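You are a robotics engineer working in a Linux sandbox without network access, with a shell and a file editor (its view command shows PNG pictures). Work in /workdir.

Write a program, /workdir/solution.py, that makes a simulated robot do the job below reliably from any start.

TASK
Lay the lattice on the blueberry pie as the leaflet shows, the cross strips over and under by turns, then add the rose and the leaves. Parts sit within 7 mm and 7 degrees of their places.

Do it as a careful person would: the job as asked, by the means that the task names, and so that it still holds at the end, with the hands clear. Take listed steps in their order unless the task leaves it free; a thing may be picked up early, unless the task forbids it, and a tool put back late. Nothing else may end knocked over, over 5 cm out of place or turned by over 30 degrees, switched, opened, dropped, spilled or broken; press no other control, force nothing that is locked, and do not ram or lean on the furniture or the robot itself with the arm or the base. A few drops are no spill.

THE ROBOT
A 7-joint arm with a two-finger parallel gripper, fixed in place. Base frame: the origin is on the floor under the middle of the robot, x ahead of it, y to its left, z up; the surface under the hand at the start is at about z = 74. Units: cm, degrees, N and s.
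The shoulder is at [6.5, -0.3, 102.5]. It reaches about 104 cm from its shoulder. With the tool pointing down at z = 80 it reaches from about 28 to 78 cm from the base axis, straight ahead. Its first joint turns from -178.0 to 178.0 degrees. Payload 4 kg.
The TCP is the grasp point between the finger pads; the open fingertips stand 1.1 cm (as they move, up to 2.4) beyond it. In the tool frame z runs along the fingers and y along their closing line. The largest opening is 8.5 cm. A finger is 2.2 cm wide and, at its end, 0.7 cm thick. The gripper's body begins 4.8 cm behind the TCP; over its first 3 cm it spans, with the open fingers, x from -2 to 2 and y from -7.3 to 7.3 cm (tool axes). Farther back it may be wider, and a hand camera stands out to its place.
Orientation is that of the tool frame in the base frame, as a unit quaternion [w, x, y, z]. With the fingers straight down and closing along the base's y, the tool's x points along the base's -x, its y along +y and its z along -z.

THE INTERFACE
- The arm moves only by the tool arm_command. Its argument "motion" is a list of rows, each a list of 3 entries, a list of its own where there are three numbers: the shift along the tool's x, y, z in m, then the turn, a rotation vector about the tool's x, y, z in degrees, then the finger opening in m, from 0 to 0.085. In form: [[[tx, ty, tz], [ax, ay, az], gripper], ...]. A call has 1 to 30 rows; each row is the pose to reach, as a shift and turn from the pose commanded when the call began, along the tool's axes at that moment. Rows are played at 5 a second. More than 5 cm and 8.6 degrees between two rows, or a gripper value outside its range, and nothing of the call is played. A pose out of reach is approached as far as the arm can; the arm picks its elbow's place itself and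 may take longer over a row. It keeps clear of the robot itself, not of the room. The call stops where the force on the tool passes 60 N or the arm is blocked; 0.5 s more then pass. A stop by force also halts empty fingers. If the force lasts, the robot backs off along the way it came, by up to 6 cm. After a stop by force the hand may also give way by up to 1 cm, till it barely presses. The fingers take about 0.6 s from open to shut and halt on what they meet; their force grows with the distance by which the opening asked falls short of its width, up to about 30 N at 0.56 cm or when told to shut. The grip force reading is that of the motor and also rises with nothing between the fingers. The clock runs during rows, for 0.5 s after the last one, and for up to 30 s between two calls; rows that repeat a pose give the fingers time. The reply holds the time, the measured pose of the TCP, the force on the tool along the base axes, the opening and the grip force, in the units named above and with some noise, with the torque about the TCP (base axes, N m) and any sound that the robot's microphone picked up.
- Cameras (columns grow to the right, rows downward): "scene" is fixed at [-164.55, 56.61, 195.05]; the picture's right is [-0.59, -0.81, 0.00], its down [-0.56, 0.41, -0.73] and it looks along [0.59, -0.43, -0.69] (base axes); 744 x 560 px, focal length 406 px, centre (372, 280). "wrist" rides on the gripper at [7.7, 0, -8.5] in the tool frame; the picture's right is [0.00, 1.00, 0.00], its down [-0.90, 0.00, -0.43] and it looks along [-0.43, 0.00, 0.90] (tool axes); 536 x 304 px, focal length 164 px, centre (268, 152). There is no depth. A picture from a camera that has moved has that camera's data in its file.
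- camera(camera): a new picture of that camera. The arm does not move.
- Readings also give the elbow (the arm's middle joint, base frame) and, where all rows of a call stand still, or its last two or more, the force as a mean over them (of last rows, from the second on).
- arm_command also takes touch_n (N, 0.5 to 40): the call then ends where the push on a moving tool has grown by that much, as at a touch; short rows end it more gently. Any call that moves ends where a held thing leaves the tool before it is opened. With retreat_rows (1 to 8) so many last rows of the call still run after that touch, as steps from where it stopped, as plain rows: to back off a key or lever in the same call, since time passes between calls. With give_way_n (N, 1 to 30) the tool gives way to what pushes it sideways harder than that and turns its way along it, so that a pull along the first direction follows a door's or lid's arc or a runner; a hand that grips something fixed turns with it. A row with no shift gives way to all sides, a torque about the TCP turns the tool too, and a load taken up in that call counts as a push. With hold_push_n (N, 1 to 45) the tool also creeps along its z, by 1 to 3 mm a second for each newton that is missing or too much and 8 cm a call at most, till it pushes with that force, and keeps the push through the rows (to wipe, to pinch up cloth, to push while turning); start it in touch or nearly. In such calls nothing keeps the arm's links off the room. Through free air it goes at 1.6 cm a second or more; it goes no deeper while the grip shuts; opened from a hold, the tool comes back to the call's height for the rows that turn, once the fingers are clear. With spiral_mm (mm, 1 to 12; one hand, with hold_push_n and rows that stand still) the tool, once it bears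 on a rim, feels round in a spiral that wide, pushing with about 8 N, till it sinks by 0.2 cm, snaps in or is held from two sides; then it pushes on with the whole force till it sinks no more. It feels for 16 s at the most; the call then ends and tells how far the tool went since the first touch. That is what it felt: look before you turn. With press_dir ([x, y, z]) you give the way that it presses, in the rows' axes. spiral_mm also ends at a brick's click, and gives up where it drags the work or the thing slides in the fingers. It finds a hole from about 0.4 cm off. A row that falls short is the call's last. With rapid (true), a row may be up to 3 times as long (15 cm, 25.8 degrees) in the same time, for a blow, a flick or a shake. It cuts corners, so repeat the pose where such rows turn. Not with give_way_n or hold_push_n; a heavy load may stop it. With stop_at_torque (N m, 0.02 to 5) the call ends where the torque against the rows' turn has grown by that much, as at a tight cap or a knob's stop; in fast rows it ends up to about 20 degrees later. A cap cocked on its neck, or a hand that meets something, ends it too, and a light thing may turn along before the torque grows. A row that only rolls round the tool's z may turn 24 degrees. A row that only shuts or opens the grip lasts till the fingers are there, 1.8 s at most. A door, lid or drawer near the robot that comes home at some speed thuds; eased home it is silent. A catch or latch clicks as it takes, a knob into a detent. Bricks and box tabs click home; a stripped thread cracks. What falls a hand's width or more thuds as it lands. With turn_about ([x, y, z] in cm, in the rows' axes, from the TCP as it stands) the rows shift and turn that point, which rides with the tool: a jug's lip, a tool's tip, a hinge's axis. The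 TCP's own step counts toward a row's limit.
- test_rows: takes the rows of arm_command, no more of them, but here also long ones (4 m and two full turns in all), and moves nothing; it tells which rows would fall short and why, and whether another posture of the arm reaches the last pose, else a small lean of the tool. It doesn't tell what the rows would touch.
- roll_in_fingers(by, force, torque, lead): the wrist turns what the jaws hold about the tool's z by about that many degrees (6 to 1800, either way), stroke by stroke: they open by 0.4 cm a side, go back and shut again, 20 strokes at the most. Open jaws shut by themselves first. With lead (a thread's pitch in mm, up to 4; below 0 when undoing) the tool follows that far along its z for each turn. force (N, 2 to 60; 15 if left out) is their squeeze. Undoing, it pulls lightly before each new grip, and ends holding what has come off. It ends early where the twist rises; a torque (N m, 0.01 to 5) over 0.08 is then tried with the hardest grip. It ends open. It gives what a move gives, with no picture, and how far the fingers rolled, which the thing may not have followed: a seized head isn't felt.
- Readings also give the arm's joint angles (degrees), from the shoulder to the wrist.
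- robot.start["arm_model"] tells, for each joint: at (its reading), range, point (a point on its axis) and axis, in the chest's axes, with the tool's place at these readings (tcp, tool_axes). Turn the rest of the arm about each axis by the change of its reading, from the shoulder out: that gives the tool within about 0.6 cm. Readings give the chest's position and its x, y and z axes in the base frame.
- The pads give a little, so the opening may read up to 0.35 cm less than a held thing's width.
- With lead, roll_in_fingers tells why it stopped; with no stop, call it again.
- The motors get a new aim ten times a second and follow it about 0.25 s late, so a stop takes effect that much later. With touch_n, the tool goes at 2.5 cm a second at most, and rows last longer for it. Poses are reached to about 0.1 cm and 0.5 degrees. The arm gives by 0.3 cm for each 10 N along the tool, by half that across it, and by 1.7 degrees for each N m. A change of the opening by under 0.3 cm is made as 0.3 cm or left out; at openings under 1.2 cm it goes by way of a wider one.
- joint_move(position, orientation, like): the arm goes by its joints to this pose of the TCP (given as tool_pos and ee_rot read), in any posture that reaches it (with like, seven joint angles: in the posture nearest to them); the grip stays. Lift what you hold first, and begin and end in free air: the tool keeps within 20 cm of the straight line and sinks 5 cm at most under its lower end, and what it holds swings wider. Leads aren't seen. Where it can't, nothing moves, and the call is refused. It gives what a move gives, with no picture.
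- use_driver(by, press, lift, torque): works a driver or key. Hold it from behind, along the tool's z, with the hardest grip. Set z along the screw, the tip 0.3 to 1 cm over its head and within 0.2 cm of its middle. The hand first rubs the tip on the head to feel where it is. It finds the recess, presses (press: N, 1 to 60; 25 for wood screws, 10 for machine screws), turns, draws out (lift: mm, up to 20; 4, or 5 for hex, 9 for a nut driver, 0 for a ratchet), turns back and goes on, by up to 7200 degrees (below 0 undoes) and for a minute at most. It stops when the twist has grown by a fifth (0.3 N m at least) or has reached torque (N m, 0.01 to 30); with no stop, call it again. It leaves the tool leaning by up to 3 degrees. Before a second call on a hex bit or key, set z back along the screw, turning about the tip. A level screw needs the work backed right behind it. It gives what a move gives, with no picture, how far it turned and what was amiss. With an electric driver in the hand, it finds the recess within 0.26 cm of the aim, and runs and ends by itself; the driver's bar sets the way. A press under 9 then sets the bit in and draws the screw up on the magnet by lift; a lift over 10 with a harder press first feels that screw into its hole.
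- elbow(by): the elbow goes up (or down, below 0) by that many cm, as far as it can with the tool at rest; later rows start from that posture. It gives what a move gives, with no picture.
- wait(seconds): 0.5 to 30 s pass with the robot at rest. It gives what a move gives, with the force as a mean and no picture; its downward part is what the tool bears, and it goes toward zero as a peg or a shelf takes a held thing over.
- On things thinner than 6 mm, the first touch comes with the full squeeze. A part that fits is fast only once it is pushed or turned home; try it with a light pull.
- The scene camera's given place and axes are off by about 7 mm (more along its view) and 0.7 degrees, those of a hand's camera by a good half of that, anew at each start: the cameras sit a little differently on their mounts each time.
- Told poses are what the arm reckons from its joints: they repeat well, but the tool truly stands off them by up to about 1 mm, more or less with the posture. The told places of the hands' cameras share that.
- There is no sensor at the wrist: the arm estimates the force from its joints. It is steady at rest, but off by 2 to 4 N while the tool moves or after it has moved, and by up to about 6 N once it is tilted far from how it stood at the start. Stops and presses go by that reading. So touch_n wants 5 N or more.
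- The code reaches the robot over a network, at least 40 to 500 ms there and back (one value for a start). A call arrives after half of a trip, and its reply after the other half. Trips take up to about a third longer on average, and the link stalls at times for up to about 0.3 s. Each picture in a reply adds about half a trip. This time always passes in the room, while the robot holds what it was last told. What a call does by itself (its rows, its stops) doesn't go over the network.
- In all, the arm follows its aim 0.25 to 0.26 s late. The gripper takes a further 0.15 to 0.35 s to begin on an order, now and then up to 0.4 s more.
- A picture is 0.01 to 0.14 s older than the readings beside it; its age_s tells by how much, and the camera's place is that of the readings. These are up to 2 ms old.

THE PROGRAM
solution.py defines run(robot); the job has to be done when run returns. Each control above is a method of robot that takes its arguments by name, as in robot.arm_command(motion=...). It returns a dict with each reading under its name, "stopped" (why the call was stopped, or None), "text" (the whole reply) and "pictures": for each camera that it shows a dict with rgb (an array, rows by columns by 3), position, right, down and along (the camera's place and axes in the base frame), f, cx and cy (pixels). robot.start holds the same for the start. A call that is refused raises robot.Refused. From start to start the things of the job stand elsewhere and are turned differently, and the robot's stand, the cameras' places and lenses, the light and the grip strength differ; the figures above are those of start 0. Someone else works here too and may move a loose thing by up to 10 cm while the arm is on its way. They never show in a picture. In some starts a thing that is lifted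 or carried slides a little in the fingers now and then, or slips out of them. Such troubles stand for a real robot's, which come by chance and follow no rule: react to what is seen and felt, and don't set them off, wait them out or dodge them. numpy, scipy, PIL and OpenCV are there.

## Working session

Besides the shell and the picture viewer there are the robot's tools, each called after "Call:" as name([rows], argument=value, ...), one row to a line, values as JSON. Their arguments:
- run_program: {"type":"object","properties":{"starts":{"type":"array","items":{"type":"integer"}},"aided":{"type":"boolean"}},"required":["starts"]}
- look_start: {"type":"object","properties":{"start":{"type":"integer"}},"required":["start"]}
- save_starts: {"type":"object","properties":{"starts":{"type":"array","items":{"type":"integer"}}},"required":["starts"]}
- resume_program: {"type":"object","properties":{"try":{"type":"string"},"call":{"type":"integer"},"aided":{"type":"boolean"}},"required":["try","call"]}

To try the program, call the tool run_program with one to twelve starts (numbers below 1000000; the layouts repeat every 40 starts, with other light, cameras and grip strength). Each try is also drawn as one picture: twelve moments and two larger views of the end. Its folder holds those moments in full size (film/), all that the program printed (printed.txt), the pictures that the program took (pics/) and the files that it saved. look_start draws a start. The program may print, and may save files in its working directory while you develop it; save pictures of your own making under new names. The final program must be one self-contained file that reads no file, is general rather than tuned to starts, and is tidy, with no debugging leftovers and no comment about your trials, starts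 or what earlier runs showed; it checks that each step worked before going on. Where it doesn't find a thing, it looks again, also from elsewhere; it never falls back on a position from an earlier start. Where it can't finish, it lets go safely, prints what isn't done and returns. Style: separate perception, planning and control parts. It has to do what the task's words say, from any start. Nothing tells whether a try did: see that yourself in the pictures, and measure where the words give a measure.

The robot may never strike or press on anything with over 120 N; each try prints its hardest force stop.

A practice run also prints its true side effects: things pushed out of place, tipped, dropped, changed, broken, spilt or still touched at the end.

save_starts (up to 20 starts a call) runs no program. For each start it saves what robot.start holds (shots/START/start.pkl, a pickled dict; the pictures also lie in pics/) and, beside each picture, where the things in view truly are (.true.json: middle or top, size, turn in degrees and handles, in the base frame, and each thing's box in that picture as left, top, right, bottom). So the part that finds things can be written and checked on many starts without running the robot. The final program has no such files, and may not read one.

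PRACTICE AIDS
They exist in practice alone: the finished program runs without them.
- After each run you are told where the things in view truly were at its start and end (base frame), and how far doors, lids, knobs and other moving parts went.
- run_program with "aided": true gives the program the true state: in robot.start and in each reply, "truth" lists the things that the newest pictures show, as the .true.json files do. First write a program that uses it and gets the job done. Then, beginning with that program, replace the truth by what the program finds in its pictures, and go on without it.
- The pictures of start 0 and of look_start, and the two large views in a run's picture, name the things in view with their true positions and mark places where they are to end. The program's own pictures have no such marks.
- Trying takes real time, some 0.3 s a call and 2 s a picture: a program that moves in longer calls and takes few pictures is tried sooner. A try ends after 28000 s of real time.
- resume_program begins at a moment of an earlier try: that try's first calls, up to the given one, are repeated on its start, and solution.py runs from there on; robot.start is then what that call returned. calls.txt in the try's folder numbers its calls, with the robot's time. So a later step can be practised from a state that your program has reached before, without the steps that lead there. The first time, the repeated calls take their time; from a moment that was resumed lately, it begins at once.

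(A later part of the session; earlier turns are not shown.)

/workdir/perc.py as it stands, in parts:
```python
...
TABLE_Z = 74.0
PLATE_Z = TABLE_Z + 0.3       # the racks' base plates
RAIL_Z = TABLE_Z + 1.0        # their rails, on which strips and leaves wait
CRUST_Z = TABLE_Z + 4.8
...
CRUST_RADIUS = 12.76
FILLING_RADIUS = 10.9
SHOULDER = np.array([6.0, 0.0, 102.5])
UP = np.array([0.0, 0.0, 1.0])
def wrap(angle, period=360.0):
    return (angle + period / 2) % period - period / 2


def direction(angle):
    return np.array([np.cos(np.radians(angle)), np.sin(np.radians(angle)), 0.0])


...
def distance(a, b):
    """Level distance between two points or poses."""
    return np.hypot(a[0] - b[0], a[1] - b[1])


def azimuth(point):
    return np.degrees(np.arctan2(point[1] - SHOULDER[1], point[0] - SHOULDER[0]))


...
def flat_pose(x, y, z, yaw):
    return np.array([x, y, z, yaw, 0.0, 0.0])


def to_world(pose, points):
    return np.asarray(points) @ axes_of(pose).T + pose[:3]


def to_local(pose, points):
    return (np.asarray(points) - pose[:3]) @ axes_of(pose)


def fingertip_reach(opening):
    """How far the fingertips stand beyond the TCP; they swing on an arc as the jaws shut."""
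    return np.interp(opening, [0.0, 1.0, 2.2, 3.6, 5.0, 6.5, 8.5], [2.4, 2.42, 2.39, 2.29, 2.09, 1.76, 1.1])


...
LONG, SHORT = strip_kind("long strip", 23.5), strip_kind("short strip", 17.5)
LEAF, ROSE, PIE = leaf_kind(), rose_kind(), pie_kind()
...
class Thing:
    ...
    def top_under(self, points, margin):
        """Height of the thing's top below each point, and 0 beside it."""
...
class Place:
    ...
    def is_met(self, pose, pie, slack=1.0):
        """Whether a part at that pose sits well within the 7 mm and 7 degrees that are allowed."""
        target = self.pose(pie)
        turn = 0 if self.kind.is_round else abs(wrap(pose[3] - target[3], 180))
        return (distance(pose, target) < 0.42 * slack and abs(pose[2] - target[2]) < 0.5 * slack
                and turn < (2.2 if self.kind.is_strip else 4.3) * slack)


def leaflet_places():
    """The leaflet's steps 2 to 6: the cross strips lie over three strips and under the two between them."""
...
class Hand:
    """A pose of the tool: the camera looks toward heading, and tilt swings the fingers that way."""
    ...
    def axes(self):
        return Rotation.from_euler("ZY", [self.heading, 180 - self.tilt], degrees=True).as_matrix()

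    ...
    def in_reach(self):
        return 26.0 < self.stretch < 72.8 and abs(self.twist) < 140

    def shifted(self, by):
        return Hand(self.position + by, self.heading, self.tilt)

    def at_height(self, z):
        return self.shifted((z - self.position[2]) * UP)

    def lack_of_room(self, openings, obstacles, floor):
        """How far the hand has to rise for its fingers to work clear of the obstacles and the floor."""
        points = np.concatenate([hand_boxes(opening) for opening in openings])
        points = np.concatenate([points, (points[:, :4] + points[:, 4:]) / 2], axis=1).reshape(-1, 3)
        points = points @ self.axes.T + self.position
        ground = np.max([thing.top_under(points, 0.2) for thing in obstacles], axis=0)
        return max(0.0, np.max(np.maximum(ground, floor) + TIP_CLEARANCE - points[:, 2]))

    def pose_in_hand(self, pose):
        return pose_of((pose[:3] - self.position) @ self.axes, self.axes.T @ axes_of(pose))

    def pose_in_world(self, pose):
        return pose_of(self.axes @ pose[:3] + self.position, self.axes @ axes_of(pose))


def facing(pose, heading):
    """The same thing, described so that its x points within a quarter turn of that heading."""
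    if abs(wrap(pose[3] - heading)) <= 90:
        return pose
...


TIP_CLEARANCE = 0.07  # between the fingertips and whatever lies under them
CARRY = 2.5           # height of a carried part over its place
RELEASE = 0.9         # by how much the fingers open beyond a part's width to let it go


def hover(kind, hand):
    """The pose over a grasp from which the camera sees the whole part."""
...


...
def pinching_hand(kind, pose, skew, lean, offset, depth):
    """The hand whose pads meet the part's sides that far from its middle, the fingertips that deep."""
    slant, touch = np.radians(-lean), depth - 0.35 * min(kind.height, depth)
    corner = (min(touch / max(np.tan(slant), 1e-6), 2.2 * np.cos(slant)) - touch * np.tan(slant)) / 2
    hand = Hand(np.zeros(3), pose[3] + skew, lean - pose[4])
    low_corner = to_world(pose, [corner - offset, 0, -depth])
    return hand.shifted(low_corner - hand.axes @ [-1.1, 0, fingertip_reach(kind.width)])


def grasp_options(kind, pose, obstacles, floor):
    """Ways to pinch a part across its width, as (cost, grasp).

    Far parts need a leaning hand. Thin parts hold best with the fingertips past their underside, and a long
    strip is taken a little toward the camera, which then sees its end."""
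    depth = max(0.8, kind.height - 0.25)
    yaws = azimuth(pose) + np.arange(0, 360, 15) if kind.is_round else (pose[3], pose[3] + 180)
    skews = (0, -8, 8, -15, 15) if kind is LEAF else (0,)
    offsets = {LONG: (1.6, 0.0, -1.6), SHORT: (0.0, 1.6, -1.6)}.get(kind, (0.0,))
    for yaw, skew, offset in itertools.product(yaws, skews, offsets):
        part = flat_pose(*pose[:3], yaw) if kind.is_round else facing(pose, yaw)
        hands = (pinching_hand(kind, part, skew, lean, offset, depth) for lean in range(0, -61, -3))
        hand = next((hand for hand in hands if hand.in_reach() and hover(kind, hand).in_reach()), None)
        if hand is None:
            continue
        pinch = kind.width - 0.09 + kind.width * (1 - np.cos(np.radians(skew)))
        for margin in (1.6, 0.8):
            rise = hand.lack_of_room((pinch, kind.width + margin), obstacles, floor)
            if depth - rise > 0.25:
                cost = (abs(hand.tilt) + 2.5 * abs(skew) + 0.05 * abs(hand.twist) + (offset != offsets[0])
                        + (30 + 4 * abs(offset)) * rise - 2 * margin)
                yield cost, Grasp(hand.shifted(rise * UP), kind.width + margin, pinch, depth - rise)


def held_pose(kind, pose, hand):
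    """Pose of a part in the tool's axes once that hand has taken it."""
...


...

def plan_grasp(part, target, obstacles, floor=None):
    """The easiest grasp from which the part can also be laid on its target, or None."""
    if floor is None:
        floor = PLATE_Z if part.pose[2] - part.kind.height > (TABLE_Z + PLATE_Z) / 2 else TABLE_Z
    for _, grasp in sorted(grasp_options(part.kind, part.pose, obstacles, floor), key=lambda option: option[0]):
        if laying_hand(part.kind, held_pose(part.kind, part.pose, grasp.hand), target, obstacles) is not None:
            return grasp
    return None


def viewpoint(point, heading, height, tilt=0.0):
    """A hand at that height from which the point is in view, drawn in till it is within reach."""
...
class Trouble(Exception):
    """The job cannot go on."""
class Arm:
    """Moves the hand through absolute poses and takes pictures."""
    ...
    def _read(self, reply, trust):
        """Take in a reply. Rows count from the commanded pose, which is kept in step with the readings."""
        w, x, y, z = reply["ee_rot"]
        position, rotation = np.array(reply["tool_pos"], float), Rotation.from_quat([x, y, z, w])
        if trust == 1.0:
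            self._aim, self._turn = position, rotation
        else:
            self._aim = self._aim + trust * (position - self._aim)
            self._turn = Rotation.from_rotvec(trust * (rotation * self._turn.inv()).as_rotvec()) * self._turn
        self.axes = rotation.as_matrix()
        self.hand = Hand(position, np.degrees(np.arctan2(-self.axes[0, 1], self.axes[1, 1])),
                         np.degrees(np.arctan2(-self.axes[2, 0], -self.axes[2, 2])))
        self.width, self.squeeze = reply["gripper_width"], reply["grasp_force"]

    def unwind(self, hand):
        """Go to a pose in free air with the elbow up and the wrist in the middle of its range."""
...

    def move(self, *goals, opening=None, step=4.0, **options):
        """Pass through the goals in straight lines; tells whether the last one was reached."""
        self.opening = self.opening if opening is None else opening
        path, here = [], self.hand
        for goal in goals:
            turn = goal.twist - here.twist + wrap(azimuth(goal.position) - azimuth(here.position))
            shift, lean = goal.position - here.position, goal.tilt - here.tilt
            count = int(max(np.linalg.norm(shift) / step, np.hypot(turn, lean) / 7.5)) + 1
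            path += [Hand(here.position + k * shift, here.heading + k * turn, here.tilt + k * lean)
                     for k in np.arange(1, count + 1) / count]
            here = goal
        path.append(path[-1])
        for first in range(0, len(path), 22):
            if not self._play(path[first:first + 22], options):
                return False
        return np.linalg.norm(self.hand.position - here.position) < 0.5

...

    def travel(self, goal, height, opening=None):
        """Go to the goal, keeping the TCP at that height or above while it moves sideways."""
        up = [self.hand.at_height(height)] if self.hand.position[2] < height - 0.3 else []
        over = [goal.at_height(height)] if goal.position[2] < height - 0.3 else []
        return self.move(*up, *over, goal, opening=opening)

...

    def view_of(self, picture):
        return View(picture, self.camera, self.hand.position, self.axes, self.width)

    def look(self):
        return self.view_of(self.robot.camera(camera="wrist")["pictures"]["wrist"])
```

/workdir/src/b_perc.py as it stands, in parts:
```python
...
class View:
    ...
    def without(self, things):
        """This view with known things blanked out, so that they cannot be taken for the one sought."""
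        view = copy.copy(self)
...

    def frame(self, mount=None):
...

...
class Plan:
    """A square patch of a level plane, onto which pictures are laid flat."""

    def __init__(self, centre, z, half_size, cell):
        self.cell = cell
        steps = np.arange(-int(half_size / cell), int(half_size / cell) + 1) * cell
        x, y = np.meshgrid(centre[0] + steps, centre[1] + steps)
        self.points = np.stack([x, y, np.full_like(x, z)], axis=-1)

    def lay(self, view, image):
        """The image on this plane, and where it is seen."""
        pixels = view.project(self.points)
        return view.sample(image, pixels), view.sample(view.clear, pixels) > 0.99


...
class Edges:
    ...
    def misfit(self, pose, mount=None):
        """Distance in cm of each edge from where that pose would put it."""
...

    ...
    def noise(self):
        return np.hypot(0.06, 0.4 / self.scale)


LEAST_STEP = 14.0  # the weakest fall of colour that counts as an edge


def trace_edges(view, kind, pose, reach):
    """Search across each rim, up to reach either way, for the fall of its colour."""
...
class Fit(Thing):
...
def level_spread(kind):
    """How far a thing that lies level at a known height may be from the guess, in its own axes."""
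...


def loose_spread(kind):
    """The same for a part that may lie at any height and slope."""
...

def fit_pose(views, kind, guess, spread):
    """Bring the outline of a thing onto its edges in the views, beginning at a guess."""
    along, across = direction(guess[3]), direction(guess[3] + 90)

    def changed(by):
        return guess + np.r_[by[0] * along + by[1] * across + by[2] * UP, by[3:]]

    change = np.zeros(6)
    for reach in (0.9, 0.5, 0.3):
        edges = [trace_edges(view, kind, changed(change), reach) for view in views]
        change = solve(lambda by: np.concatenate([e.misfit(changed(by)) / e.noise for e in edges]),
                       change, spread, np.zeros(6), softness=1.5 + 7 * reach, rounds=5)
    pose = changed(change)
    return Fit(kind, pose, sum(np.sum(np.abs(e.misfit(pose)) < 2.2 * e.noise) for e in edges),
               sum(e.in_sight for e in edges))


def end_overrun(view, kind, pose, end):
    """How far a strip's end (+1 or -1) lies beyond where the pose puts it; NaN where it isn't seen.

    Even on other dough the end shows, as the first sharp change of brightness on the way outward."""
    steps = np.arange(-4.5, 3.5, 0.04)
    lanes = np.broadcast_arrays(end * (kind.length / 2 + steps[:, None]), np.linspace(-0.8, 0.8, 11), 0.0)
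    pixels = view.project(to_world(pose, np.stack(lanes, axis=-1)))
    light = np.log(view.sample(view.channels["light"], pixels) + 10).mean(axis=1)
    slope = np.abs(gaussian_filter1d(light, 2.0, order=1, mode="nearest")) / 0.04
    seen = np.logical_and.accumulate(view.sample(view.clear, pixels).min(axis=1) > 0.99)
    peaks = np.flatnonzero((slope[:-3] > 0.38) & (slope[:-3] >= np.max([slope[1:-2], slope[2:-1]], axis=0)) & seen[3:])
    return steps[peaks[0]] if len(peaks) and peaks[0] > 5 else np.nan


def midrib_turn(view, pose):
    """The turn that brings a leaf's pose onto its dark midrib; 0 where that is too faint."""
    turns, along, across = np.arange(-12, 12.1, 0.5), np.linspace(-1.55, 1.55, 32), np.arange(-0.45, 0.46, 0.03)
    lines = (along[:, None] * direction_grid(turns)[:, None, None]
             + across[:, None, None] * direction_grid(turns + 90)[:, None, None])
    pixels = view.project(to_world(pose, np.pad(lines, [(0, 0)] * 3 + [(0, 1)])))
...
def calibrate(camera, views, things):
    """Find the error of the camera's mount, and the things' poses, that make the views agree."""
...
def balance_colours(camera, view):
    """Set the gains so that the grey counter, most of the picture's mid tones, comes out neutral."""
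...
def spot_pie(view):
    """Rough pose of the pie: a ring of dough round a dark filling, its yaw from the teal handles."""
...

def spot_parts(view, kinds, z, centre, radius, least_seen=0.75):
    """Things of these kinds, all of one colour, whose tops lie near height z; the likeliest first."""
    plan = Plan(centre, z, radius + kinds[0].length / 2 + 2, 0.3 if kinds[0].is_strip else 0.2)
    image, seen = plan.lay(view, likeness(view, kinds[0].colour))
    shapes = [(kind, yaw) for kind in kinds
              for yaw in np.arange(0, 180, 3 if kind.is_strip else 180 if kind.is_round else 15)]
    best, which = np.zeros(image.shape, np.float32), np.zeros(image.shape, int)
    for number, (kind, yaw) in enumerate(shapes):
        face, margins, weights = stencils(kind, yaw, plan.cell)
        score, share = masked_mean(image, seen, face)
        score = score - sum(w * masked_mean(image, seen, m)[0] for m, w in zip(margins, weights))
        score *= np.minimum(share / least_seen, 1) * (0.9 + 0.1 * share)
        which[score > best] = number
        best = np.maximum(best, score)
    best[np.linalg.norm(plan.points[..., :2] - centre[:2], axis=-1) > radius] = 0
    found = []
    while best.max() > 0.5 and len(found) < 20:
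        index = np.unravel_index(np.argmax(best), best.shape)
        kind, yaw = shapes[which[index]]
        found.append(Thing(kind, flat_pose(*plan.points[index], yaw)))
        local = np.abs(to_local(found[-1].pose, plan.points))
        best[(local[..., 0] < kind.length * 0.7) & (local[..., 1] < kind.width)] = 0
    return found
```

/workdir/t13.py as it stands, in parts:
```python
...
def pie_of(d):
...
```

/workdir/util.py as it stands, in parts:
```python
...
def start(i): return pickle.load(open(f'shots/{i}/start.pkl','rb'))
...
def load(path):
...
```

```bash
cd /workdir && python3 - <<'E'
c=open('src/c_plan.py').read()
c=c.replace('''        ground = np.max([thing.top_under(points, 0.2) for thing in obstacles], axis=0)
        return max(0.0, np.max(np.maximum(ground, floor) + TIP_CLEARANCE - points[:, 2]))''','''        ground = np.max([np.full(len(points), floor)] + [thing.top_under(points, 0.2) for thing in obstacles], axis=0)
        return max(0.0, np.max(ground + TIP_CLEARANCE - points[:, 2]))''')
c=c.replace('''RELEASE = 0.9         # by how much the fingers open beyond a part's width to let it go
''','''RELEASE = 0.9         # by how much the fingers open beyond a part's width to let it go
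APPROACH = 1.6        # and to come down round it
TRAVEL_Z = 86.0       # the empty hand clears the finished pie at this height
''').replace("for margin in (1.6, 0.8):","for margin in (APPROACH, APPROACH / 2):")
c=c.replace('''def plan_grasp(part, target, obstacles, floor=None):
    """The easiest grasp from which the part can also be laid on its target, or None."""
    if floor is None:
        floor = PLATE_Z if part.pose[2] - part.kind.height > (TABLE_Z + PLATE_Z) / 2 else TABLE_Z
''','''def plan_grasp(part, target, obstacles):
    """The easiest grasp from which the part can also be laid on its target, or None."""
    floor = PLATE_Z if part.pose[2] - part.kind.height > TABLE_Z + 0.2 else TABLE_Z
''')
c=c.rstrip()+'''


def looking_hand(part, obstacles):
    """A pose for a close look at a part, over the grasp that it would get if nothing were in the way."""
    options = grasp_options(part.kind, flat_pose(*part.pose[:4]), [], 0.0)
    _, grasp = min(options, key=lambda option: option[0], default=(None, None))
    if grasp is None:
        return viewpoint(part.pose, azimuth(part.pose) + 180, TRAVEL_Z + 4, -30)
    hand = hover(part.kind, grasp.hand)
    return hand.shifted(hand.shifted(-2 * UP).lack_of_room((grasp.opening,), obstacles, TABLE_Z) * UP)


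def side_step(hand):
    """A second pose beside a looking one, to judge heights by."""
    beside = [hand.shifted(6 * side * hand.axes[:, 1]).at_height(max(hand.position[2], TRAVEL_Z)) for side in (1, -1)]
    return min(beside, key=lambda other: abs(other.stretch - 50))


def overview(pie):
    """The pose from which the pie and both racks are in view."""
    return viewpoint(to_world(pie, [0, 2, 0]), pie[3] + 90, 103)


def pie_viewpoints(pie):
    return [viewpoint(pie, pie[3] + turn, z, tilt) for turn, z, tilt in ((0, 90, -12), (90, 88, 0), (180, 90, -12))]


def lookouts(pie, hint):
    """Poses from which to search for a part: the overview, then closer ones, the nearest to the hint first."""
    spots = [hint[:3]] + sorted((to_world(pie, [x, 2, 0]) for x in (0, -17, 17, -34, 34)),
                                key=lambda spot: distance(spot, hint))
    return [overview(pie)] + [viewpoint(spot, azimuth(spot) + 180 + turn, 92, -12)
                              for k, spot in enumerate(spots) for turn in ((0, 70, -70) if k < 2 else (0,))]


'''
open('src/c_plan.py','w').write(c)

d=open('src/d_ctl.py').read()
i,j=d.index('    def travel'),d.index('    def view_of')
d=d[:i]+'''    def travel(self, goal, height=TRAVEL_Z, opening=None):
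        """Go to the goal, keeping the TCP at that height or above while it moves sideways."""
        for turning_apart in (False, True):
            up = self.hand.at_height(max(height, self.hand.position[2]))
            over = goal.at_height(max(height, goal.position[2]))
            inner, outer = sorted((up, over), key=lambda hand: distance(hand.position, SHOULDER))
            turn = [Hand(inner.position, outer.heading, outer.tilt)] * turning_apart
            if self.move(up, *turn, over, goal, opening=opening):
                return
        raise Trouble("the arm is held up on its way")

    def lower(self, goal):
        """Line up over the goal and come down slowly; tells whether it got there without a touch."""
        near = goal.at_height(min(goal.position[2] + 1.5, self.hand.position[2]))
        return self.move(goal.at_height(self.hand.position[2]), near, step=3.0) and self.move(goal, step=0.5, touch_n=7)

    def rise(self, by):
        self.move(self.hand.shifted(by * UP))

    def grip(self, opening):
        self.opening = opening
        self._read(self.robot.arm_command(motion=[[[0, 0, 0], [0, 0, 0], opening / 100]]), trust=0.0)

'''+d[j:]
d=d.replace('''        self.width, self.squeeze = reply["gripper_width"], reply["grasp_force"]''','''        self.width = reply["gripper_width"]''')
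d=d.replace('''            count = int(max(np.linalg.norm(shift) / step, np.hypot(turn, lean) / 7.5)) + 1
            path += [Hand(here.position + k * shift, here.heading + k * turn, here.tilt + k * lean)
                     for k in np.arange(1, count + 1) / count]
            here = goal
        path.append(path[-1])
''','''            count = int(max(np.linalg.norm(shift) / step, np.hypot(turn, lean) / 7.5) + 0.97)
            path += [Hand(here.position + k * shift, here.heading + k * turn, here.tilt + k * lean)
                     for k in np.arange(1, count + 1) / max(count, 1)]
            here = goal
        path.append(here)
''')
open('src/d_ctl.py','w').write(d)
E
cat > src/e_job.py <<'E'
# ======================================================================================
# The job
# ======================================================================================

ATTEMPTS = 7  # moves of one part, corrections included


class Job:
    """Lays the parts one by one, and looks before and after each step."""

    def __init__(self, robot):
        self.robot, self.arm = robot, Arm(robot)
        self.pie = None
        self.bench = None  # the pie's first pose; the leaflet stands behind it
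        self.waiting = []  # parts seen on the racks and the counter
        self.done = []     # places that hold their part

    def laid(self):
        return [Thing(place.kind, place.pose(self.pie.pose)) for place in self.done]

    def known(self):
        return [self.pie] + self.laid() + self.waiting

    # ---- finding things

    def find_pie(self, view):
        """Rough pose of the pie, its y toward the robot; where this view doesn't show it, look all round."""
        bearings = [-60, 100, -20, 60, 20]
        while (pose := spot_pie(view)) is None:
            if not bearings:
                raise Trouble("the pie is not to be seen")
            bearing = bearings.pop()
            self.arm.travel(viewpoint(42 * direction(bearing), bearing + 180, 106, self.arm.hand.tilt), 106)
            view = self.arm.look()
        return facing(pose, azimuth(pose) + 90)

    def survey(self):
        """Find the pie and the waiting parts, and calibrate the camera on them."""
        arm = self.arm
        view = arm.view_of(self.robot.start["pictures"]["wrist"])
        balance_colours(arm.camera, view)
        pose = spot_pie(view)
        arm.unwind(Hand(arm.hand.position, azimuth(arm.hand.position) + 180) if pose is None
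                   else overview(facing(pose, azimuth(pose) + 90)))
        for _ in range(5):
            view = arm.look()
            balance_colours(arm.camera, view)
            self.pie = Thing(PIE, self.find_pie(view))
            if distance(overview(self.pie.pose).position, view.tool_position) < 4:
                self.bench = self.pie.pose
                views = [view] + [arm.look(hand) for hand in pie_viewpoints(self.pie.pose)]
                self.waiting = self.take_stock(view, (LONG, SHORT))
                calibrate(arm.camera, views, [self.pie] + self.waiting)
                if all(agreement(seen, self.pie) > 0.6 for seen in views):
                    self.waiting += self.take_stock(view, (LEAF, ROSE))
                    return
                arm.camera.mount = np.zeros(6)
            arm.travel(overview(self.pie.pose))
        raise Trouble("the pie cannot be measured")

    def spot(self, view, kinds, z, radius, least_seen):
        """Likely parts round the pie, leaving out the pastry printed on the leaflet."""
        things = spot_parts(view, kinds, z, self.pie.pose, radius, least_seen)
        spots = [to_local(self.bench, thing.pose[:3]) for thing in things]
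        return [thing for thing, (x, y, _) in zip(things, spots) if y > -17.5 or abs(x) > 32]

    def take_stock(self, view, kinds):
        """The parts of these kinds that lie on the racks or, like the rose, on the counter."""
        fits = []
        for thing in self.spot(view.without([self.pie]), kinds, RAIL_Z + 0.5, 55, 0.75):
            thing.pose[2] = (TABLE_Z if thing.kind is ROSE else RAIL_Z) + thing.kind.height
            fits.append(fit_pose([view], thing.kind, thing.pose, level_spread(thing.kind)))
        return [fit for fit in fits if fit.support > 0.75 and distance(fit.pose, self.pie.pose) > CRUST_RADIUS]

    def pie_stays(self, view, covering):
        """Whether the pie still stands where it did; if not, it is found anew."""
        old = self.pie.pose
        fit = fit_pose([view.without(self.laid() + covering)], PIE, old, level_spread(PIE))
        if fit.support < 0.55:
            view = self.arm.look(self.arm.hand.at_height(100))
            fit = fit_pose([view], PIE, facing(self.find_pie(view), old[3]), level_spread(PIE))
        elif distance(fit.pose, old) < 0.25 and abs(fit.pose[3] - old[3]) < 1.0:
            return True
        self.pie.pose = fit.pose
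        return False

    def look_at(self, part):
        return self.arm.look(looking_hand(part, self.known()), opening=part.kind.width + APPROACH)

    def locate(self, place, part, untouched):
        """The exact pose of a part for this place: where it is expected, near there, or else by a search."""
        if part is None:
            return self.search(place.kind, self.pie.pose)
        view = self.look_at(part)
        if distance(part.pose, self.pie.pose) < FILLING_RADIUS and not self.pie_stays(view, [part]):
            part = Thing(part.kind, place.pose(self.pie.pose))
            view = self.look_at(part)
        fit = measure([view], part.kind, [part.pose], level_spread(part.kind), self.known())
        if fit.support > 0.7 and (place.is_met(fit.pose, self.pie.pose)
                                  or untouched and distance(fit.pose, part.pose) < 1.0):
            return fit
        found = self.examine(fit, view) if fit.support > 0.4 else None
        return found or self.search(part.kind, part.pose)

    def examine(self, guess, sighting):
        """Measure a part that may lie anyhow, from above and from one side; None if it is no such part."""
        kind = guess.kind
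        for _ in range(3):
            views = [self.look_at(guess), self.arm.look(side_step(self.arm.hand))]
            fit = measure(views, kind, guesses_in_depth(sighting, guess), loose_spread(kind), self.known())
            if fit.support < 0.35:
                return None
            if distance(fit.pose, guess.pose) < 1.5 and abs(fit.pose[3] - guess.pose[3]) < 8:
                break
            guess, sighting = fit, views[0]
        return fit if fit.support > 0.65 else None

    def search(self, kind, hint):
        """Look for a part that was moved or dropped, first among what is new, then among everything."""
        for trust_stock in (True, False):
            for hand in lookouts(self.pie.pose, hint):
                view = self.arm.look(hand, opening=8.5)
                if distance(hand.position, self.pie.pose) < 5 and not self.pie_stays(view, []):
                    view = self.arm.look(hand)
                self.waiting = [thing for thing in self.waiting if trust_stock and not is_gone(view, thing)]
                rest = view.without([thing for thing in self.known() if thing.kind.colour == kind.colour])
                lattice = max([CRUST_Z] + [thing.pose[2] for thing in self.laid() if thing.kind.is_strip])
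                guesses = self.spot(rest, (kind,), lattice + 0.3, 15, 0.25)
                guesses += [thing for thing in self.spot(rest, (kind,), RAIL_Z + 0.5, 58, 0.4)
                            if distance(thing.pose, self.pie.pose) > CRUST_RADIUS]
                for guess in sorted(guesses, key=lambda thing: distance(thing.pose, hint))[:3]:
                    if found := self.examine(guess, view):
                        return found
        raise Trouble(f"no {kind.name} is to be found")

    def choose(self, place):
        """Take a part for this place out of the stock: the nearest strip, or the hardest leaf to reach."""
        target = place.pose(self.pie.pose)
        parts = sorted((part for part in self.waiting if part.kind is place.kind),
                       key=lambda part: -distance(part.pose, SHOULDER) if part.kind is LEAF
                       else distance(part.pose, target))
        for part in parts:
            if plan_grasp(part, target, [thing for thing in self.known() if thing is not part]):
                self.waiting.remove(part)
                return part
        return None

    # ---- moving things

    def put_in_place(self, place, part):
        """Move a part till a look shows it on its place."""
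        for attempt in range(ATTEMPTS + 1):
            part = self.locate(place, part, untouched=attempt == 0)
            if place.is_met(part.pose, self.pie.pose, slack=1.0 if attempt < 3 else 1.35):
                self.done.append(place)
                return
            if attempt < ATTEMPTS:
                part = self.transfer(place, part, firmer=0.01 * min(attempt, 3))
        raise Trouble(f"the {place.name} will not stay on its place")

    def transfer(self, place, part, firmer):
        """Take the part and lay it on its place; gives the spot where it should be looked for next."""
        arm = self.arm
        grasp = plan_grasp(part, place.pose(self.pie.pose), self.known())
        if grasp is None:
            raise Trouble(f"the fingers cannot get at the {part.kind.name}")
        if abs(grasp.opening - arm.opening) > 0.1:
            arm.grip(grasp.opening)
        if not arm.lower(grasp.hand):
            arm.rise(0.2)
            if grasp.depth - (arm.hand.position[2] - grasp.hand.position[2]) < 0.2:
                return part
        arm.grip(grasp.pinch - firmer)
        source = arm.hand
        try:
            return self.carry(place, part)
        except (Trouble, self.robot.Refused):
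            arm.travel(source.shifted(CARRY * UP))
            arm.lower(source)
            raise
        finally:
            arm.grip(part.kind.width + RELEASE)

    def carry(self, place, part):
        """Bring the gripped part down onto its place, unless it is lost on the way."""
        arm, kind = self.arm, part.kind
        held = held_pose(kind, part.pose, arm.hand)
        droop = kind.length / 2 * abs(np.sin(np.radians(part.pose[4])))
        height = max(self.laying_hand(place, held).position[2], arm.hand.position[2]) + CARRY + droop
        if distance(part.pose, place.pose(self.pie.pose)) > 4:
            held = self.check_hold(arm.look(arm.hand.at_height(height), height), kind, held)
            if held is None:
                return part
        for _ in range(4):
            hand = self.laying_hand(place, held)
            # Drawn back a little, a strip shows its end against the counter.
            view = arm.look(hand.shifted(CARRY * UP - 2.5 * kind.is_strip * direction(hand.heading)), height)
            held = self.check_hold(view, kind, held)
            if held is None:
                break
            if self.pie_stays(view, [Thing(kind, arm.hand.pose_in_world(held))]):
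                arm.lower(self.laying_hand(place, held))
                break
        else:
            raise Trouble("the pie does not stand still")
        return Thing(kind, place.pose(self.pie.pose))

    def laying_hand(self, place, held):
        hand = laying_hand(place.kind, held, place.pose(self.pie.pose), self.known())
        if hand is None:
            raise Trouble(f"the place of the {place.name} is out of reach")
        return hand

    def check_hold(self, view, kind, held):
        """The part's pose in the tool's axes, or None where the fingers are empty."""
        hand = self.arm.hand
        pose = find_in_hand(view, kind, hand.pose_in_world(held), self.known())
        return None if pose is None else hand.pose_in_hand(pose)

    # ---- the whole

    def review(self):
        """Look the pie over once more; places whose part is no longer right are taken off the done list."""
        views = [self.arm.look(hand, opening=8.5) for hand in pie_viewpoints(self.pie.pose)]
        if not self.pie_stays(views[-1], []):
            views = [self.arm.look(hand) for hand in pie_viewpoints(self.pie.pose)]
        laid, wrong = self.laid(), []
        for place, part in zip(self.done, laid):
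            others = [thing for thing in [self.pie] + laid
                      if thing is not part and (part.kind.is_strip or thing.kind.colour == "glaze")]
            spread = level_spread(part.kind) * [not part.kind.is_strip, 1, 1, 1, 1, 1]
            fit = fit_pose([view.without(others) for view in views], part.kind, part.pose, spread)
            if fit.support < 0.5 or not place.is_met(fit.pose, self.pie.pose, slack=1.6):
                wrong.append(place)
        self.done = [place for place in self.done if place not in wrong]
        return wrong

    def decorate(self, place, part):
        """A decoration that fails doesn't hold up the others."""
        try:
            self.put_in_place(place, part)
        except Trouble as trouble:
            print(f"Leaving out a {place.name}: {trouble}.")

    def work(self, places):
        self.survey()
        for place in places:
            step = self.put_in_place if place.kind.is_strip else self.decorate
            step(place, self.choose(place))
        for place in self.review():
            if not place.kind.is_strip:
                self.decorate(place, Thing(place.kind, place.pose(self.pie.pose)))

    def withdraw(self):
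        self.arm.move(self.arm.hand.at_height(max(self.arm.hand.position[2], 98)))


def run(robot):
    job, places = Job(robot), leaflet_places()
    try:
        job.work(places)
    except (Trouble, robot.Refused) as trouble:
        print(f"Stopped: {trouble}.")
    job.withdraw()
    missing = [f"{place.name} at ({place.x:.1f}, {place.y:.1f})" for place in places if place not in job.done]
    print("Not done: " + ", ".join(missing) if missing else "The lattice, the rose and the leaves are in place.")
E
python3 - <<'E'
d=open('/workdir/src/d_ctl.py').read()
i=d.index('    def look(self)')
d=d[:i]+'''    def look(self, hand=None, height=TRAVEL_Z, opening=None):
        """A picture from that pose, or from where the hand is."""
        if hand is not None:
            self.travel(hand, height, opening)
        return self.view_of(self.robot.camera(camera="wrist")["pictures"]["wrist"])


'''
open('/workdir/src/d_ctl.py','w').write(d)
b=open('/workdir/src/b_perc.py').read()
b=b.replace('''    pose = changed(change)
    return Fit(kind, pose, sum(np.sum(np.abs(e.misfit(pose)) < 2.2 * e.noise) for e in edges),
               sum(e.in_sight for e in edges))
''','''    pose = changed(change)
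    return Fit(kind, pose, sum(e.agreeing(pose) for e in edges), sum(e.in_sight for e in edges))


def agreement(view, thing):
    """The share of a thing's outline that the view shows where its pose puts it."""
    edges = trace_edges(view, thing.kind, thing.pose, 0.3)
    return edges.agreeing(thing.pose) / max(edges.in_sight, 1)


def is_gone(view, thing):
    """Whether the view has a thing's spot well in sight and shows that it has left."""
    fit = fit_pose([view], thing.kind, thing.pose, level_spread(thing.kind))
    well_seen = fit.in_sight > 0.6 * sum(len(rim.points) for rim in thing.kind.rims)
    return well_seen and (fit.support < 0.4 or distance(fit.pose, thing.pose) > 1.0)


def guesses_in_depth(view, thing):
    """Poses at other heights and slopes that would look much the same in that view."""
    eye = view.frame()[0]
    sight = (thing.pose[:3] - eye) / (thing.pose[2] - eye[2])
    return [np.r_[thing.pose[:3] + rise * sight, thing.pose[3], pitch, 0]
            for rise in (0, -0.9, 0.9, -1.8, 1.8) for pitch in ((0, -11, 11) if thing.kind.is_strip else (0,))]
''')
b=b.replace('''        return np.hypot(0.06, 0.4 / self.scale)
''','''        return np.hypot(0.06, 0.4 / self.scale)

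    def agreeing(self, pose):
        return np.sum(np.abs(self.misfit(pose)) < 2.2 * self.noise)
''')
b=b.replace("def spot_parts(view, kinds, z, centre, radius, least_seen=0.75):","def spot_parts(view, kinds, z, centre, radius, least_seen):")
open('/workdir/src/b_perc.py','w').write(b)
E
cat > src/z_dev.py <<'E'


# ---- practice harness ----
import pickle, time, traceback, contextlib, sys
_LOG = dict(truth=None, views=[], events=[], n=0, t=0, notes=[])
def _true(kind, pose):
    T = [t for t in _LOG['truth'] or [] if kind.name.split()[0] in t['name'] and 'leaflet' not in t['name']]
    if not T: return None, None
    t = min(T, key=lambda t: np.linalg.norm(np.array(t['centre']) - pose[:3]))
    c = np.array(t['centre']); c[2] = sum(t['foot_top_z']) / 2 + kind.height / 2
    return np.r_[to_local(pose, c), 0 if kind.is_round else wrap(t['yaw'] - pose[3], 180)], t
def _err(kind, pose):
    e, t = _true(kind, pose)
    return 'true ?' if e is None else 'true %.2f %.2f %.2f %.1f t%d' % (*e, t['tilt'])
def _p(pose): return '[' + ' '.join('%.2f' % x for x in pose) + ']'
class _Spy:
    def __init__(s, r): s.r = r; s.start = r.start; s.Refused = r.Refused
    def __getattr__(s, name):
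        def call(**kw):
            r = getattr(s.r, name)(**kw); _LOG['n'] += 1
            if 'truth' in r: _LOG['truth'] = r['truth']
            if r.get('stopped'): print('   STOP call', _LOG['n'], r['stopped'][:90], r.get('tool_pos')); _LOG['notes'].append('stop')
            extra = [k for k in r if 'sound' in k or 'heard' in k]
            if extra: print('   SOUND', [r[k] for k in extra])
            if 'joint angles' in r: _LOG.setdefault('joints', []).append(r['joint angles']); _LOG['t'] = r['time_s']; _LOG['f'] = r['grasp_force']
            return r
        return call
def _wrap(owner, name, after):
    inner = getattr(owner, name)
    def outer(*a, **k):
        r = inner(*a, **k); after(r, *a, **k); return r
    setattr(owner, name, outer)
def _before(owner, name, before):
    inner = getattr(owner, name)
    def outer(*a, **k):
        before(*a, **k); return inner(*a, **k)
    setattr(owner, name, outer)
def _on_view(v, arm, picture):
    v.index = len(_LOG['views'])
    _LOG['views'].append(dict(picture=picture, pos=v.tool_position, axes=v.tool_axes, opening=v.opening, truth=_LOG['truth'], call=_LOG['n']))
    _LOG['camera'] = arm.camera
_wrap(Arm, 'view_of', _on_view)
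_measure = measure
def measure(views, kind, guesses, spread, others):
    f = _measure(views, kind, guesses, spread, others)
    if sys._getframe(1).f_code.co_name != 'find_in_hand':
        print('   %s #%s %s sup %.2f/%d %s' % (sys._getframe(1).f_code.co_name, ','.join(str(v.index) for v in views), _p(f.pose), f.support, f.in_sight, _err(kind, f.pose)))
        _LOG['events'].append((sys._getframe(1).f_code.co_name, [v.index for v in views], kind.name, f.pose, guesses, [(o.kind.name, o.pose) for o in others]))
    return f
_find_in_hand = find_in_hand
def find_in_hand(view, kind, expected, others):
    p = _find_in_hand(view, kind, expected, others)
    print('   hand #%d %s | exp %s f%.1f' % (view.index, 'LOST' if p is None else 'same' if p is expected else 'SLID ' + _p(p - expected), _err(kind, expected), _LOG['f']))
    if p is not expected: _LOG['notes'].append('%s@%d' % ('lost' if p is None else 'slid', view.index))
    _LOG['events'].append(('hand', [view.index], kind.name, p, [expected], [(o.kind.name, o.pose) for o in others]))
    return p
_before(Job, 'put_in_place', lambda j, place, part: print('==', place.name, place.kind.name, round(place.x, 1), round(place.y, 1), 'call', _LOG['n'], 't', _LOG['t']))
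def _placed(r, j, place, part):
    print('   DONE', _err(place.kind, place.pose(j.pie.pose)))
_wrap(Job, 'put_in_place', _placed)
_before(Job, 'search', lambda j, kind, hint: (print('   SEARCH', _p(hint)), _LOG['notes'].append('search@%d' % len(_LOG['views']))))
_before(Job, 'examine', lambda j, g, v: (print('   EXAMINE', _p(g.pose)), _LOG['notes'].append('exam@%d' % len(_LOG['views']))))
_wrap(Job, 'pie_stays', lambda r, j, v, c: r or (print('   PIE MOVED', _p(j.pie.pose)), _LOG['notes'].append('pie@%d' % v.index)))
_wrap(Job, 'review', lambda r, j: print('review', [(p.name, p.x, p.y) for p in r]))
_wrap(Job, 'spot', lambda r, j, v, kinds, z, *a: print('   spot #%d z%.1f' % (v.index, z), [(t.kind.name[:2], *t.pose[[0, 1, 3]].round().astype(int).tolist()) for t in r][:10]))
def _surveyed(r, j):
    print('mount', _p(j.arm.camera.mount), 'pie', _p(j.pie.pose), 'stock', ''.join(t.kind.name[:2] for t in j.waiting)); _LOG['job'] = j; _LOG['pie'] = j.pie.pose
_wrap(Job, 'survey', _surveyed)
_plan_grasp = plan_grasp
def plan_grasp(part, target, obstacles):
    g = _plan_grasp(part, target, obstacles)
    if g and sys._getframe(1).f_code.co_name == 'transfer':
        print('   grasp tilt %.0f twist %.0f stretch %.1f depth %.2f open %.1f pinch %.2f' % (g.hand.tilt, g.hand.twist, g.hand.stretch, g.depth, g.opening, g.pinch))
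    return g
#FAULTS
_run = run
def run(robot):
    t0 = time.process_time()
    with open('log.txt', 'w') as f, contextlib.redirect_stdout(f):
        try:
            _run(_Spy(robot))
        except Exception:
            print(traceback.format_exc())
    print(open('log.txt').read().strip().split('\n')[-1][:200])
    j = _LOG.pop('job', None)
    print(' '.join(_LOG['notes'])[:300], '| cpu', round(time.process_time() - t0), 'pics', len(_LOG['views']))
    if j: _LOG['pie'] = j.pie.pose
    cam = _LOG.pop('camera'); _LOG['mount'], _LOG['gains'] = cam.mount, cam.gains
    pickle.dump(_LOG, open('log.pkl', 'wb'))
E
cat > src/f_leaflet.py <<'E'
def _leaflet(r, j):
    pie = j.bench
    j.arm.look(Hand(to_world(pie, [-13, -8, 8.5]), pie[3] - 90, 40), 96, opening=8.5); print('leaflet view', len(_LOG['views']) - 1)
    j.arm.move(j.arm.hand.at_height(98))
E
cat > mk.sh <<'E'
# usage: sh mk.sh [fault-file]   (practice build)
cat src/a_head.py src/b_perc.py src/c_plan.py src/d_ctl.py > perc.py
cat perc.py src/e_job.py > job.py
python3 - "$1" <<'P'
import sys
h=open('src/z_dev.py').read().replace('#FAULTS',open(sys.argv[1]).read() if sys.argv[1] else '')
open('solution.py','w').write(open('job.py').read()+h)
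P
python3 -c "import solution"
E
sh mk.sh; python3 -m pyflakes job.py 2>&1 | head; awk 'length>120' job.py | head
```

```text
python3.13: No module named pyflakes
                [(beyond < 0) & (beside > 0.4) & (beside < 1.2), end & (along > 0), end & (along < 0)], [0.5, 0.25, 0.25])
```

```bash
cd /workdir && cat > src/f_leaflet.py <<'E'
def _leaflet(r, j):
    pie = j.bench
    j.arm.move(j.arm.hand.at_height(96))
    j.arm.unwind(Hand(to_world(pie, [-15, -10, 17]), pie[3] - 90, 40))
    j.arm.move(Hand(to_world(pie, [-15, -17, 7.5]), pie[3] - 90, 40)); j.arm.look(); print('leaflet view', len(_LOG['views']) - 1)
    j.arm.move(Hand(to_world(pie, [-15, -5, 20]), pie[3] - 90, 30))
    j.arm.unwind(overview(pie))
_wrap(Job, 'review', _leaflet)
E
cat > t17.py <<'E'
from job import *
import json,glob,time
from t13 import pie_of
K={'long':LONG,'short':SHORT,'pastry leaf':LEAF}
class R: start=dict(ee_rot=[0,0,1,0],tool_pos=[30,0,100],gripper_width=8.5)
for d in sorted(glob.glob('runs/01[12]_*')+glob.glob('runs/007_start[03678]')):
    i=int(d.split('start')[1]); T=json.load(open(glob.glob(f'shots/{i}/pics/*scene*.true.json')[0]))['things']
    j=Job(R); j.pie=Thing(PIE,pie_of(d)); t0=time.time()
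    j.waiting=[Thing(k,flat_pose(*t['centre'][:2],75.5,t['yaw'])) for t in T for n,k in K.items() if t['name'].startswith(n)]+[Thing(ROSE,flat_pose(*to_world(j.pie.pose,[3,16,0])[:2],75.4,0))]
    out=[]
    for pl in leaflet_places():
        p=j.choose(pl)
        if p is None: out.append('NONE'); continue
        tg=pl.pose(j.pie.pose); g=plan_grasp(p,tg,j.known()); h=held_pose(p.kind,p.pose,g.hand); l=laying_hand(p.kind,h,tg,j.known())
        drop=l.pose_in_world(h)[2]-tg[2]; g2=plan_grasp(Thing(p.kind,tg),tg,j.known())
        if g.hand.tilt or p.kind is ROSE or g.depth<.79 or not g2 or abs(drop-.37)>.02 or g2.depth<.42: out.append('%s t%d s%d d%.2f dr%.2f re%s'%(p.kind.name[:2],g.hand.tilt,wrap(g.hand.heading-p.pose[3],180)*(p.kind is LEAF),g.depth,drop,g2 and round(g2.depth,2)))
        j.done.append(pl)
    print(i,round(time.time()-t0,1),' | '.join(out))
E
sh mk.sh src/f_leaflet.py; python3 t17.py
```

```text
0 0.6 ro t0 s0 d1.15 dr0.23 re1.15 | le t-33 s0 d0.80 dr0.37 re0.42 | le t-21 s0 d0.80 dr0.37 re0.42 | le t-6 s0 d0.80 dr0.37 re0.42
3 0.6 ro t0 s0 d1.15 dr0.23 re1.15
6 0.6 ro t-3 s0 d0.29 dr0.06 re1.15
7 0.6 ro t0 s0 d1.15 dr0.23 re1.15 | le t-18 s0 d0.80 dr0.37 re0.42 | le t-6 s0 d0.80 dr0.37 re0.42
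8 0.6 ro t0 s0 d1.15 dr0.23 re1.15 | le t-9 s0 d0.80 dr0.37 re0.42
1 0.6 sh t-3 s0 d0.80 dr0.25 re0.43 | ro t0 s0 d1.15 dr0.23 re1.15 | le t-39 s0 d0.80 dr0.37 re0.42 | le t-27 s0 d0.80 dr0.37 re0.42 | le t-12 s0 d0.80 dr0.37 re0.42
2 0.6 ro t0 s0 d1.15 dr0.06 re1.15
4 0.6 ro t0 s0 d1.15 dr0.06 re1.15 | le t-24 s0 d0.80 dr0.37 re0.42 | le t-15 s0 d0.80 dr0.37 re0.42 | le t-12 s0 d0.80 dr0.37 re0.42 | le t-3 s0 d0.80 dr0.37 re0.42
10 0.6 ro t0 s0 d1.15 dr0.06 re1.15 | le t-18 s0 d0.80 dr0.37 re0.42 | le t-6 s0 d0.80 dr0.37 re0.42
11 0.6 ro t0 s0 d1.15 dr0.23 re1.15 | le t-9 s0 d0.80 dr0.37 re0.42
12 0.6 ro t0 s0 d1.15 dr0.06 re1.15 | le t-9 s0 d0.80 dr0.37 re0.42
13 0.5 ro t0 s0 d1.15 dr0.23 re1.15 | le t-9 s0 d0.80 dr0.37 re0.42 | NONE
14 0.6 ro t0 s0 d1.15 dr0.23 re1.15 | le t-27 s0 d0.80 dr0.37 re0.42 | le t-15 s0 d0.80 dr0.37 re0.42 | le t-3 s0 d0.80 dr0.37 re0.42
15 0.5 ro t0 s0 d1.15 dr0.23 re1.15 | le t-39 s0 d0.80 dr0.37 re0.42 | le t-27 s0 d0.80 dr0.37 re0.42 | NONE
17 0.5 ro t0 s0 d1.15 dr0.23 re1.15 | le t-21 s0 d0.80 dr0.37 re0.42 | le t-9 s0 d0.80 dr0.37 re0.42 | le t-3 s0 d0.80 dr0.37 re0.42 | NONE
9 0.6 ro t0 s0 d1.15 dr0.23 re1.15 | le t-21 s0 d0.80 dr0.37 re0.42 | le t-6 s0 d0.80 dr0.37 re0.42
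```

```bash
cd /workdir && grep -h "== rose" runs/007*/log.txt runs/01[12]*/log.txt runs/00[56]*/log.txt 2>/dev/null | awk '{print $NF}' | sort -n | tr '\n' ' '; python3 - <<'E'
from t13 import *
import json
for d in sorted(glob.glob('runs/01[12]_*')+glob.glob('runs/007_start[03678]')):
    p=pie_of(d); i=int(d.split('start')[1]); T=json.load(open(glob.glob(f'shots/{i}/pics/*scene*.true.json')[0]))['things']
    print(i,p[[0,1,3]].round(0),round(distance(p,SHOULDER),1),sum('pastry leaf' in t['name'] for t in T),end=' | ')
E
grep -c . runs/012_start11/log.txt; grep joints runs/012*/printed.txt | cut -c1-200
```

```text
26.0 26.1 26.1 26.1 26.3 26.4 29.2 29.6 29.6 30.4 31.8 31.9 34.3 35.6 35.9 35.9 36.3 37.0 42.4 0 [ 32.  48. 135.] 54.6 6 | 3 [47. 12. 90.] 42.2 6 | 6 [47.  2. 90.] 40.5 6 | 7 [ 32.  41. 134.] 48.5 6 | 8 [46. 16. 90.] 43.7 6 | 1 [ 32.  48. 135.] 54.5 6 | 2 [46.  6. 90.] 40.9 6 | 4 [ 39.  41. 135.] 52.6 6 | 10 [57.  6. 90.] 50.9 6 | 11 [47. 12. 90.] 42.1 6 | 12 [ 35.  37. 135.] 47.6 6 | 13 [52. 12. 90.] 46.9 5 | 14 [ 35.  45. 135.] 53.4 6 | 15 [ 32.  48. 135.] 54.6 5 | 17 [ 35.  45. 135.] 53.4 5 | 9 [52. 16. 90.] 48.4 6 | 162
runs/012_start10/printed.txt:joints [-39.1  19.7 -41.5  23.6  -9.6  16.1 -92.1] [ 43.8  76.2  30.6 131.1  26.4  87.   86.7] time 344.4 cpu 13 pics 73
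runs/012_start11/printed.txt:joints [ -51.1   14.4  -49.6   26.4  -11.7   11.8 -121.2] [ 53.9  74.4  26.1 141.7  35.1  86.8  64.5] time 318.3 cpu 12 pics 73
runs/012_start12/printed.txt:joints [  -4.9   18.9  -46.4   23.4   -6.7   14.2 -100. ] [ 88.5  75.   21.9 133.7  32.2  89.3  77.3] time 327.4 cpu 13 pics 73
runs/012_start13/printed.txt:joints [ -39.4   20.4  -47.    23.9   -4.6   17.8 -106.2] [ 48.8  75.3  22.  130.8  33.9  87.4  68.7] time 386.0 cpu 13 pics 73
runs/012_start14/printed.txt:joints [  5.1  22.3 -53.8  22.7  -6.3  19.5 -98.9] [ 90.9  80.1  24.5 126.5  26.8  86.8  86. ] time 432.8 cpu 13 pics 73
runs/012_start15/printed.txt:joints [   3.1   24.4  -58.6   22.7  -11.8   22.  -105.4] [ 97.4  87.   24.7 122.8  24.9  85.4  91. ] time 339.6 cpu 13 pics 73
runs/012_start17/printed.txt:joints [   8.9   23.6  -46.6   23.    -9.4   21.1 -100.8] [ 91.5  78.4  26.4 124.2  25.9  85.7  85.4] time 348.0 cpu 13 pics 73
runs/012_start9/printed.txt:joints [ -37.7   18.1  -50.2   25.1   -6.1   12.9 -109.5] [ 54.7  77.1  23.8 135.4  30.1  86.4  73.5] time 394.0 cpu 13 pics 73
```

```bash
cd /workdir && python3 - <<'E'
c=open('src/c_plan.py').read()
c=c.replace("return 26.0 < self.stretch < 72.8","return 25.0 < self.stretch < 72.8")
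c=c.replace('''    slant, touch = np.radians(-lean), depth''','''    slant, touch = np.radians(abs(lean)), depth''')
c=c.replace('''    hand = Hand(np.zeros(3), pose[3] + skew, lean - pose[4])
    low_corner = to_world(pose, [corner - offset, 0, -depth])
    return hand.shifted(low_corner - hand.axes @ [-1.1, 0, fingertip_reach(kind.width)])''','''    hand, side = Hand(np.zeros(3), pose[3] + skew, lean - pose[4]), 1 if lean > 0 else -1
    low_corner = to_world(pose, [-side * corner - offset, 0, -depth])
    return hand.shifted(low_corner - hand.axes @ [1.1 * side, 0, fingertip_reach(kind.width)])''')
c=c.replace('''for lean in range(0, -61, -3))''','''for lean in leans)''')
c=c.replace('''    skews = (0, -8, 8''','''    leans = sorted(range(-60, 16, 3), key=abs)
    skews = (0, -8, 8''')
c=c.replace("Far parts need a leaning hand.","Far and very near parts need a leaning hand.")
open('src/c_plan.py','w').write(c)
E
sh mk.sh src/f_leaflet.py; sed -i 's/\[3,16,0\]/[0,18,0]/' t17.py; python3 t17.py | cut -c1-50; python3 - <<'E'
from perc import *
for lean in (-45,-10,0,10):
    p=flat_pose(40,0,75.5,180); h=pinching_hand(LEAF,p,0,lean,0,.8)
    print(lean,[(h.position+h.axes@[x,0,fingertip_reach(2.4)]).round(2).tolist() for x in(-1.1,1.1)])
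E
```

```text
0 0.6 ro t0 s0 d1.15 dr0.23 re1.15 | le t-33 s0 d0
3 0.6 ro t0 s0 d1.15 dr0.23 re1.15
6 0.6 ro t6 s0 d1.15 dr0.06 re1.15
7 0.6 ro t0 s0 d1.15 dr0.23 re1.15 | le t-18 s0 d0
8 0.6 ro t0 s0 d1.15 dr0.23 re1.15 | le t-9 s0 d0.
1 0.6 sh t-3 s0 d0.80 dr0.25 re0.43 | ro t0 s0 d1.
2 0.6 ro t3 s0 d1.15 dr0.06 re1.15
4 0.6 ro t0 s0 d1.15 dr0.06 re1.15 | le t-24 s0 d0
10 0.6 ro t0 s0 d1.15 dr0.06 re1.15 | le t-18 s0 d
11 0.6 ro t0 s0 d1.15 dr0.23 re1.15 | le t-9 s0 d0
12 0.6 ro t0 s0 d1.15 dr0.06 re1.15 | le t-9 s0 d0
13 0.6 ro t0 s0 d1.15 dr0.23 re1.15 | le t-9 s0 d0
14 0.6 ro t0 s0 d1.15 dr0.23 re1.15 | le t-27 s0 d
15 0.6 ro t0 s0 d1.15 dr0.23 re1.15 | le t-39 s0 d
17 0.6 ro t0 s0 d1.15 dr0.23 re1.15 | le t-21 s0 d
9 0.6 ro t0 s0 d1.15 dr0.23 re1.15 | le t-21 s0 d0
-45 [[40.0, 0.0, 74.7], [41.56, -0.0, 76.26]]
-10 [[38.97, 0.0, 74.7], [41.14, -0.0, 75.08]]
0 [[38.9, 0.0, 74.7], [41.1, -0.0, 74.7]]
10 [[38.86, 0.0, 75.08], [41.03, -0.0, 74.7]]
```

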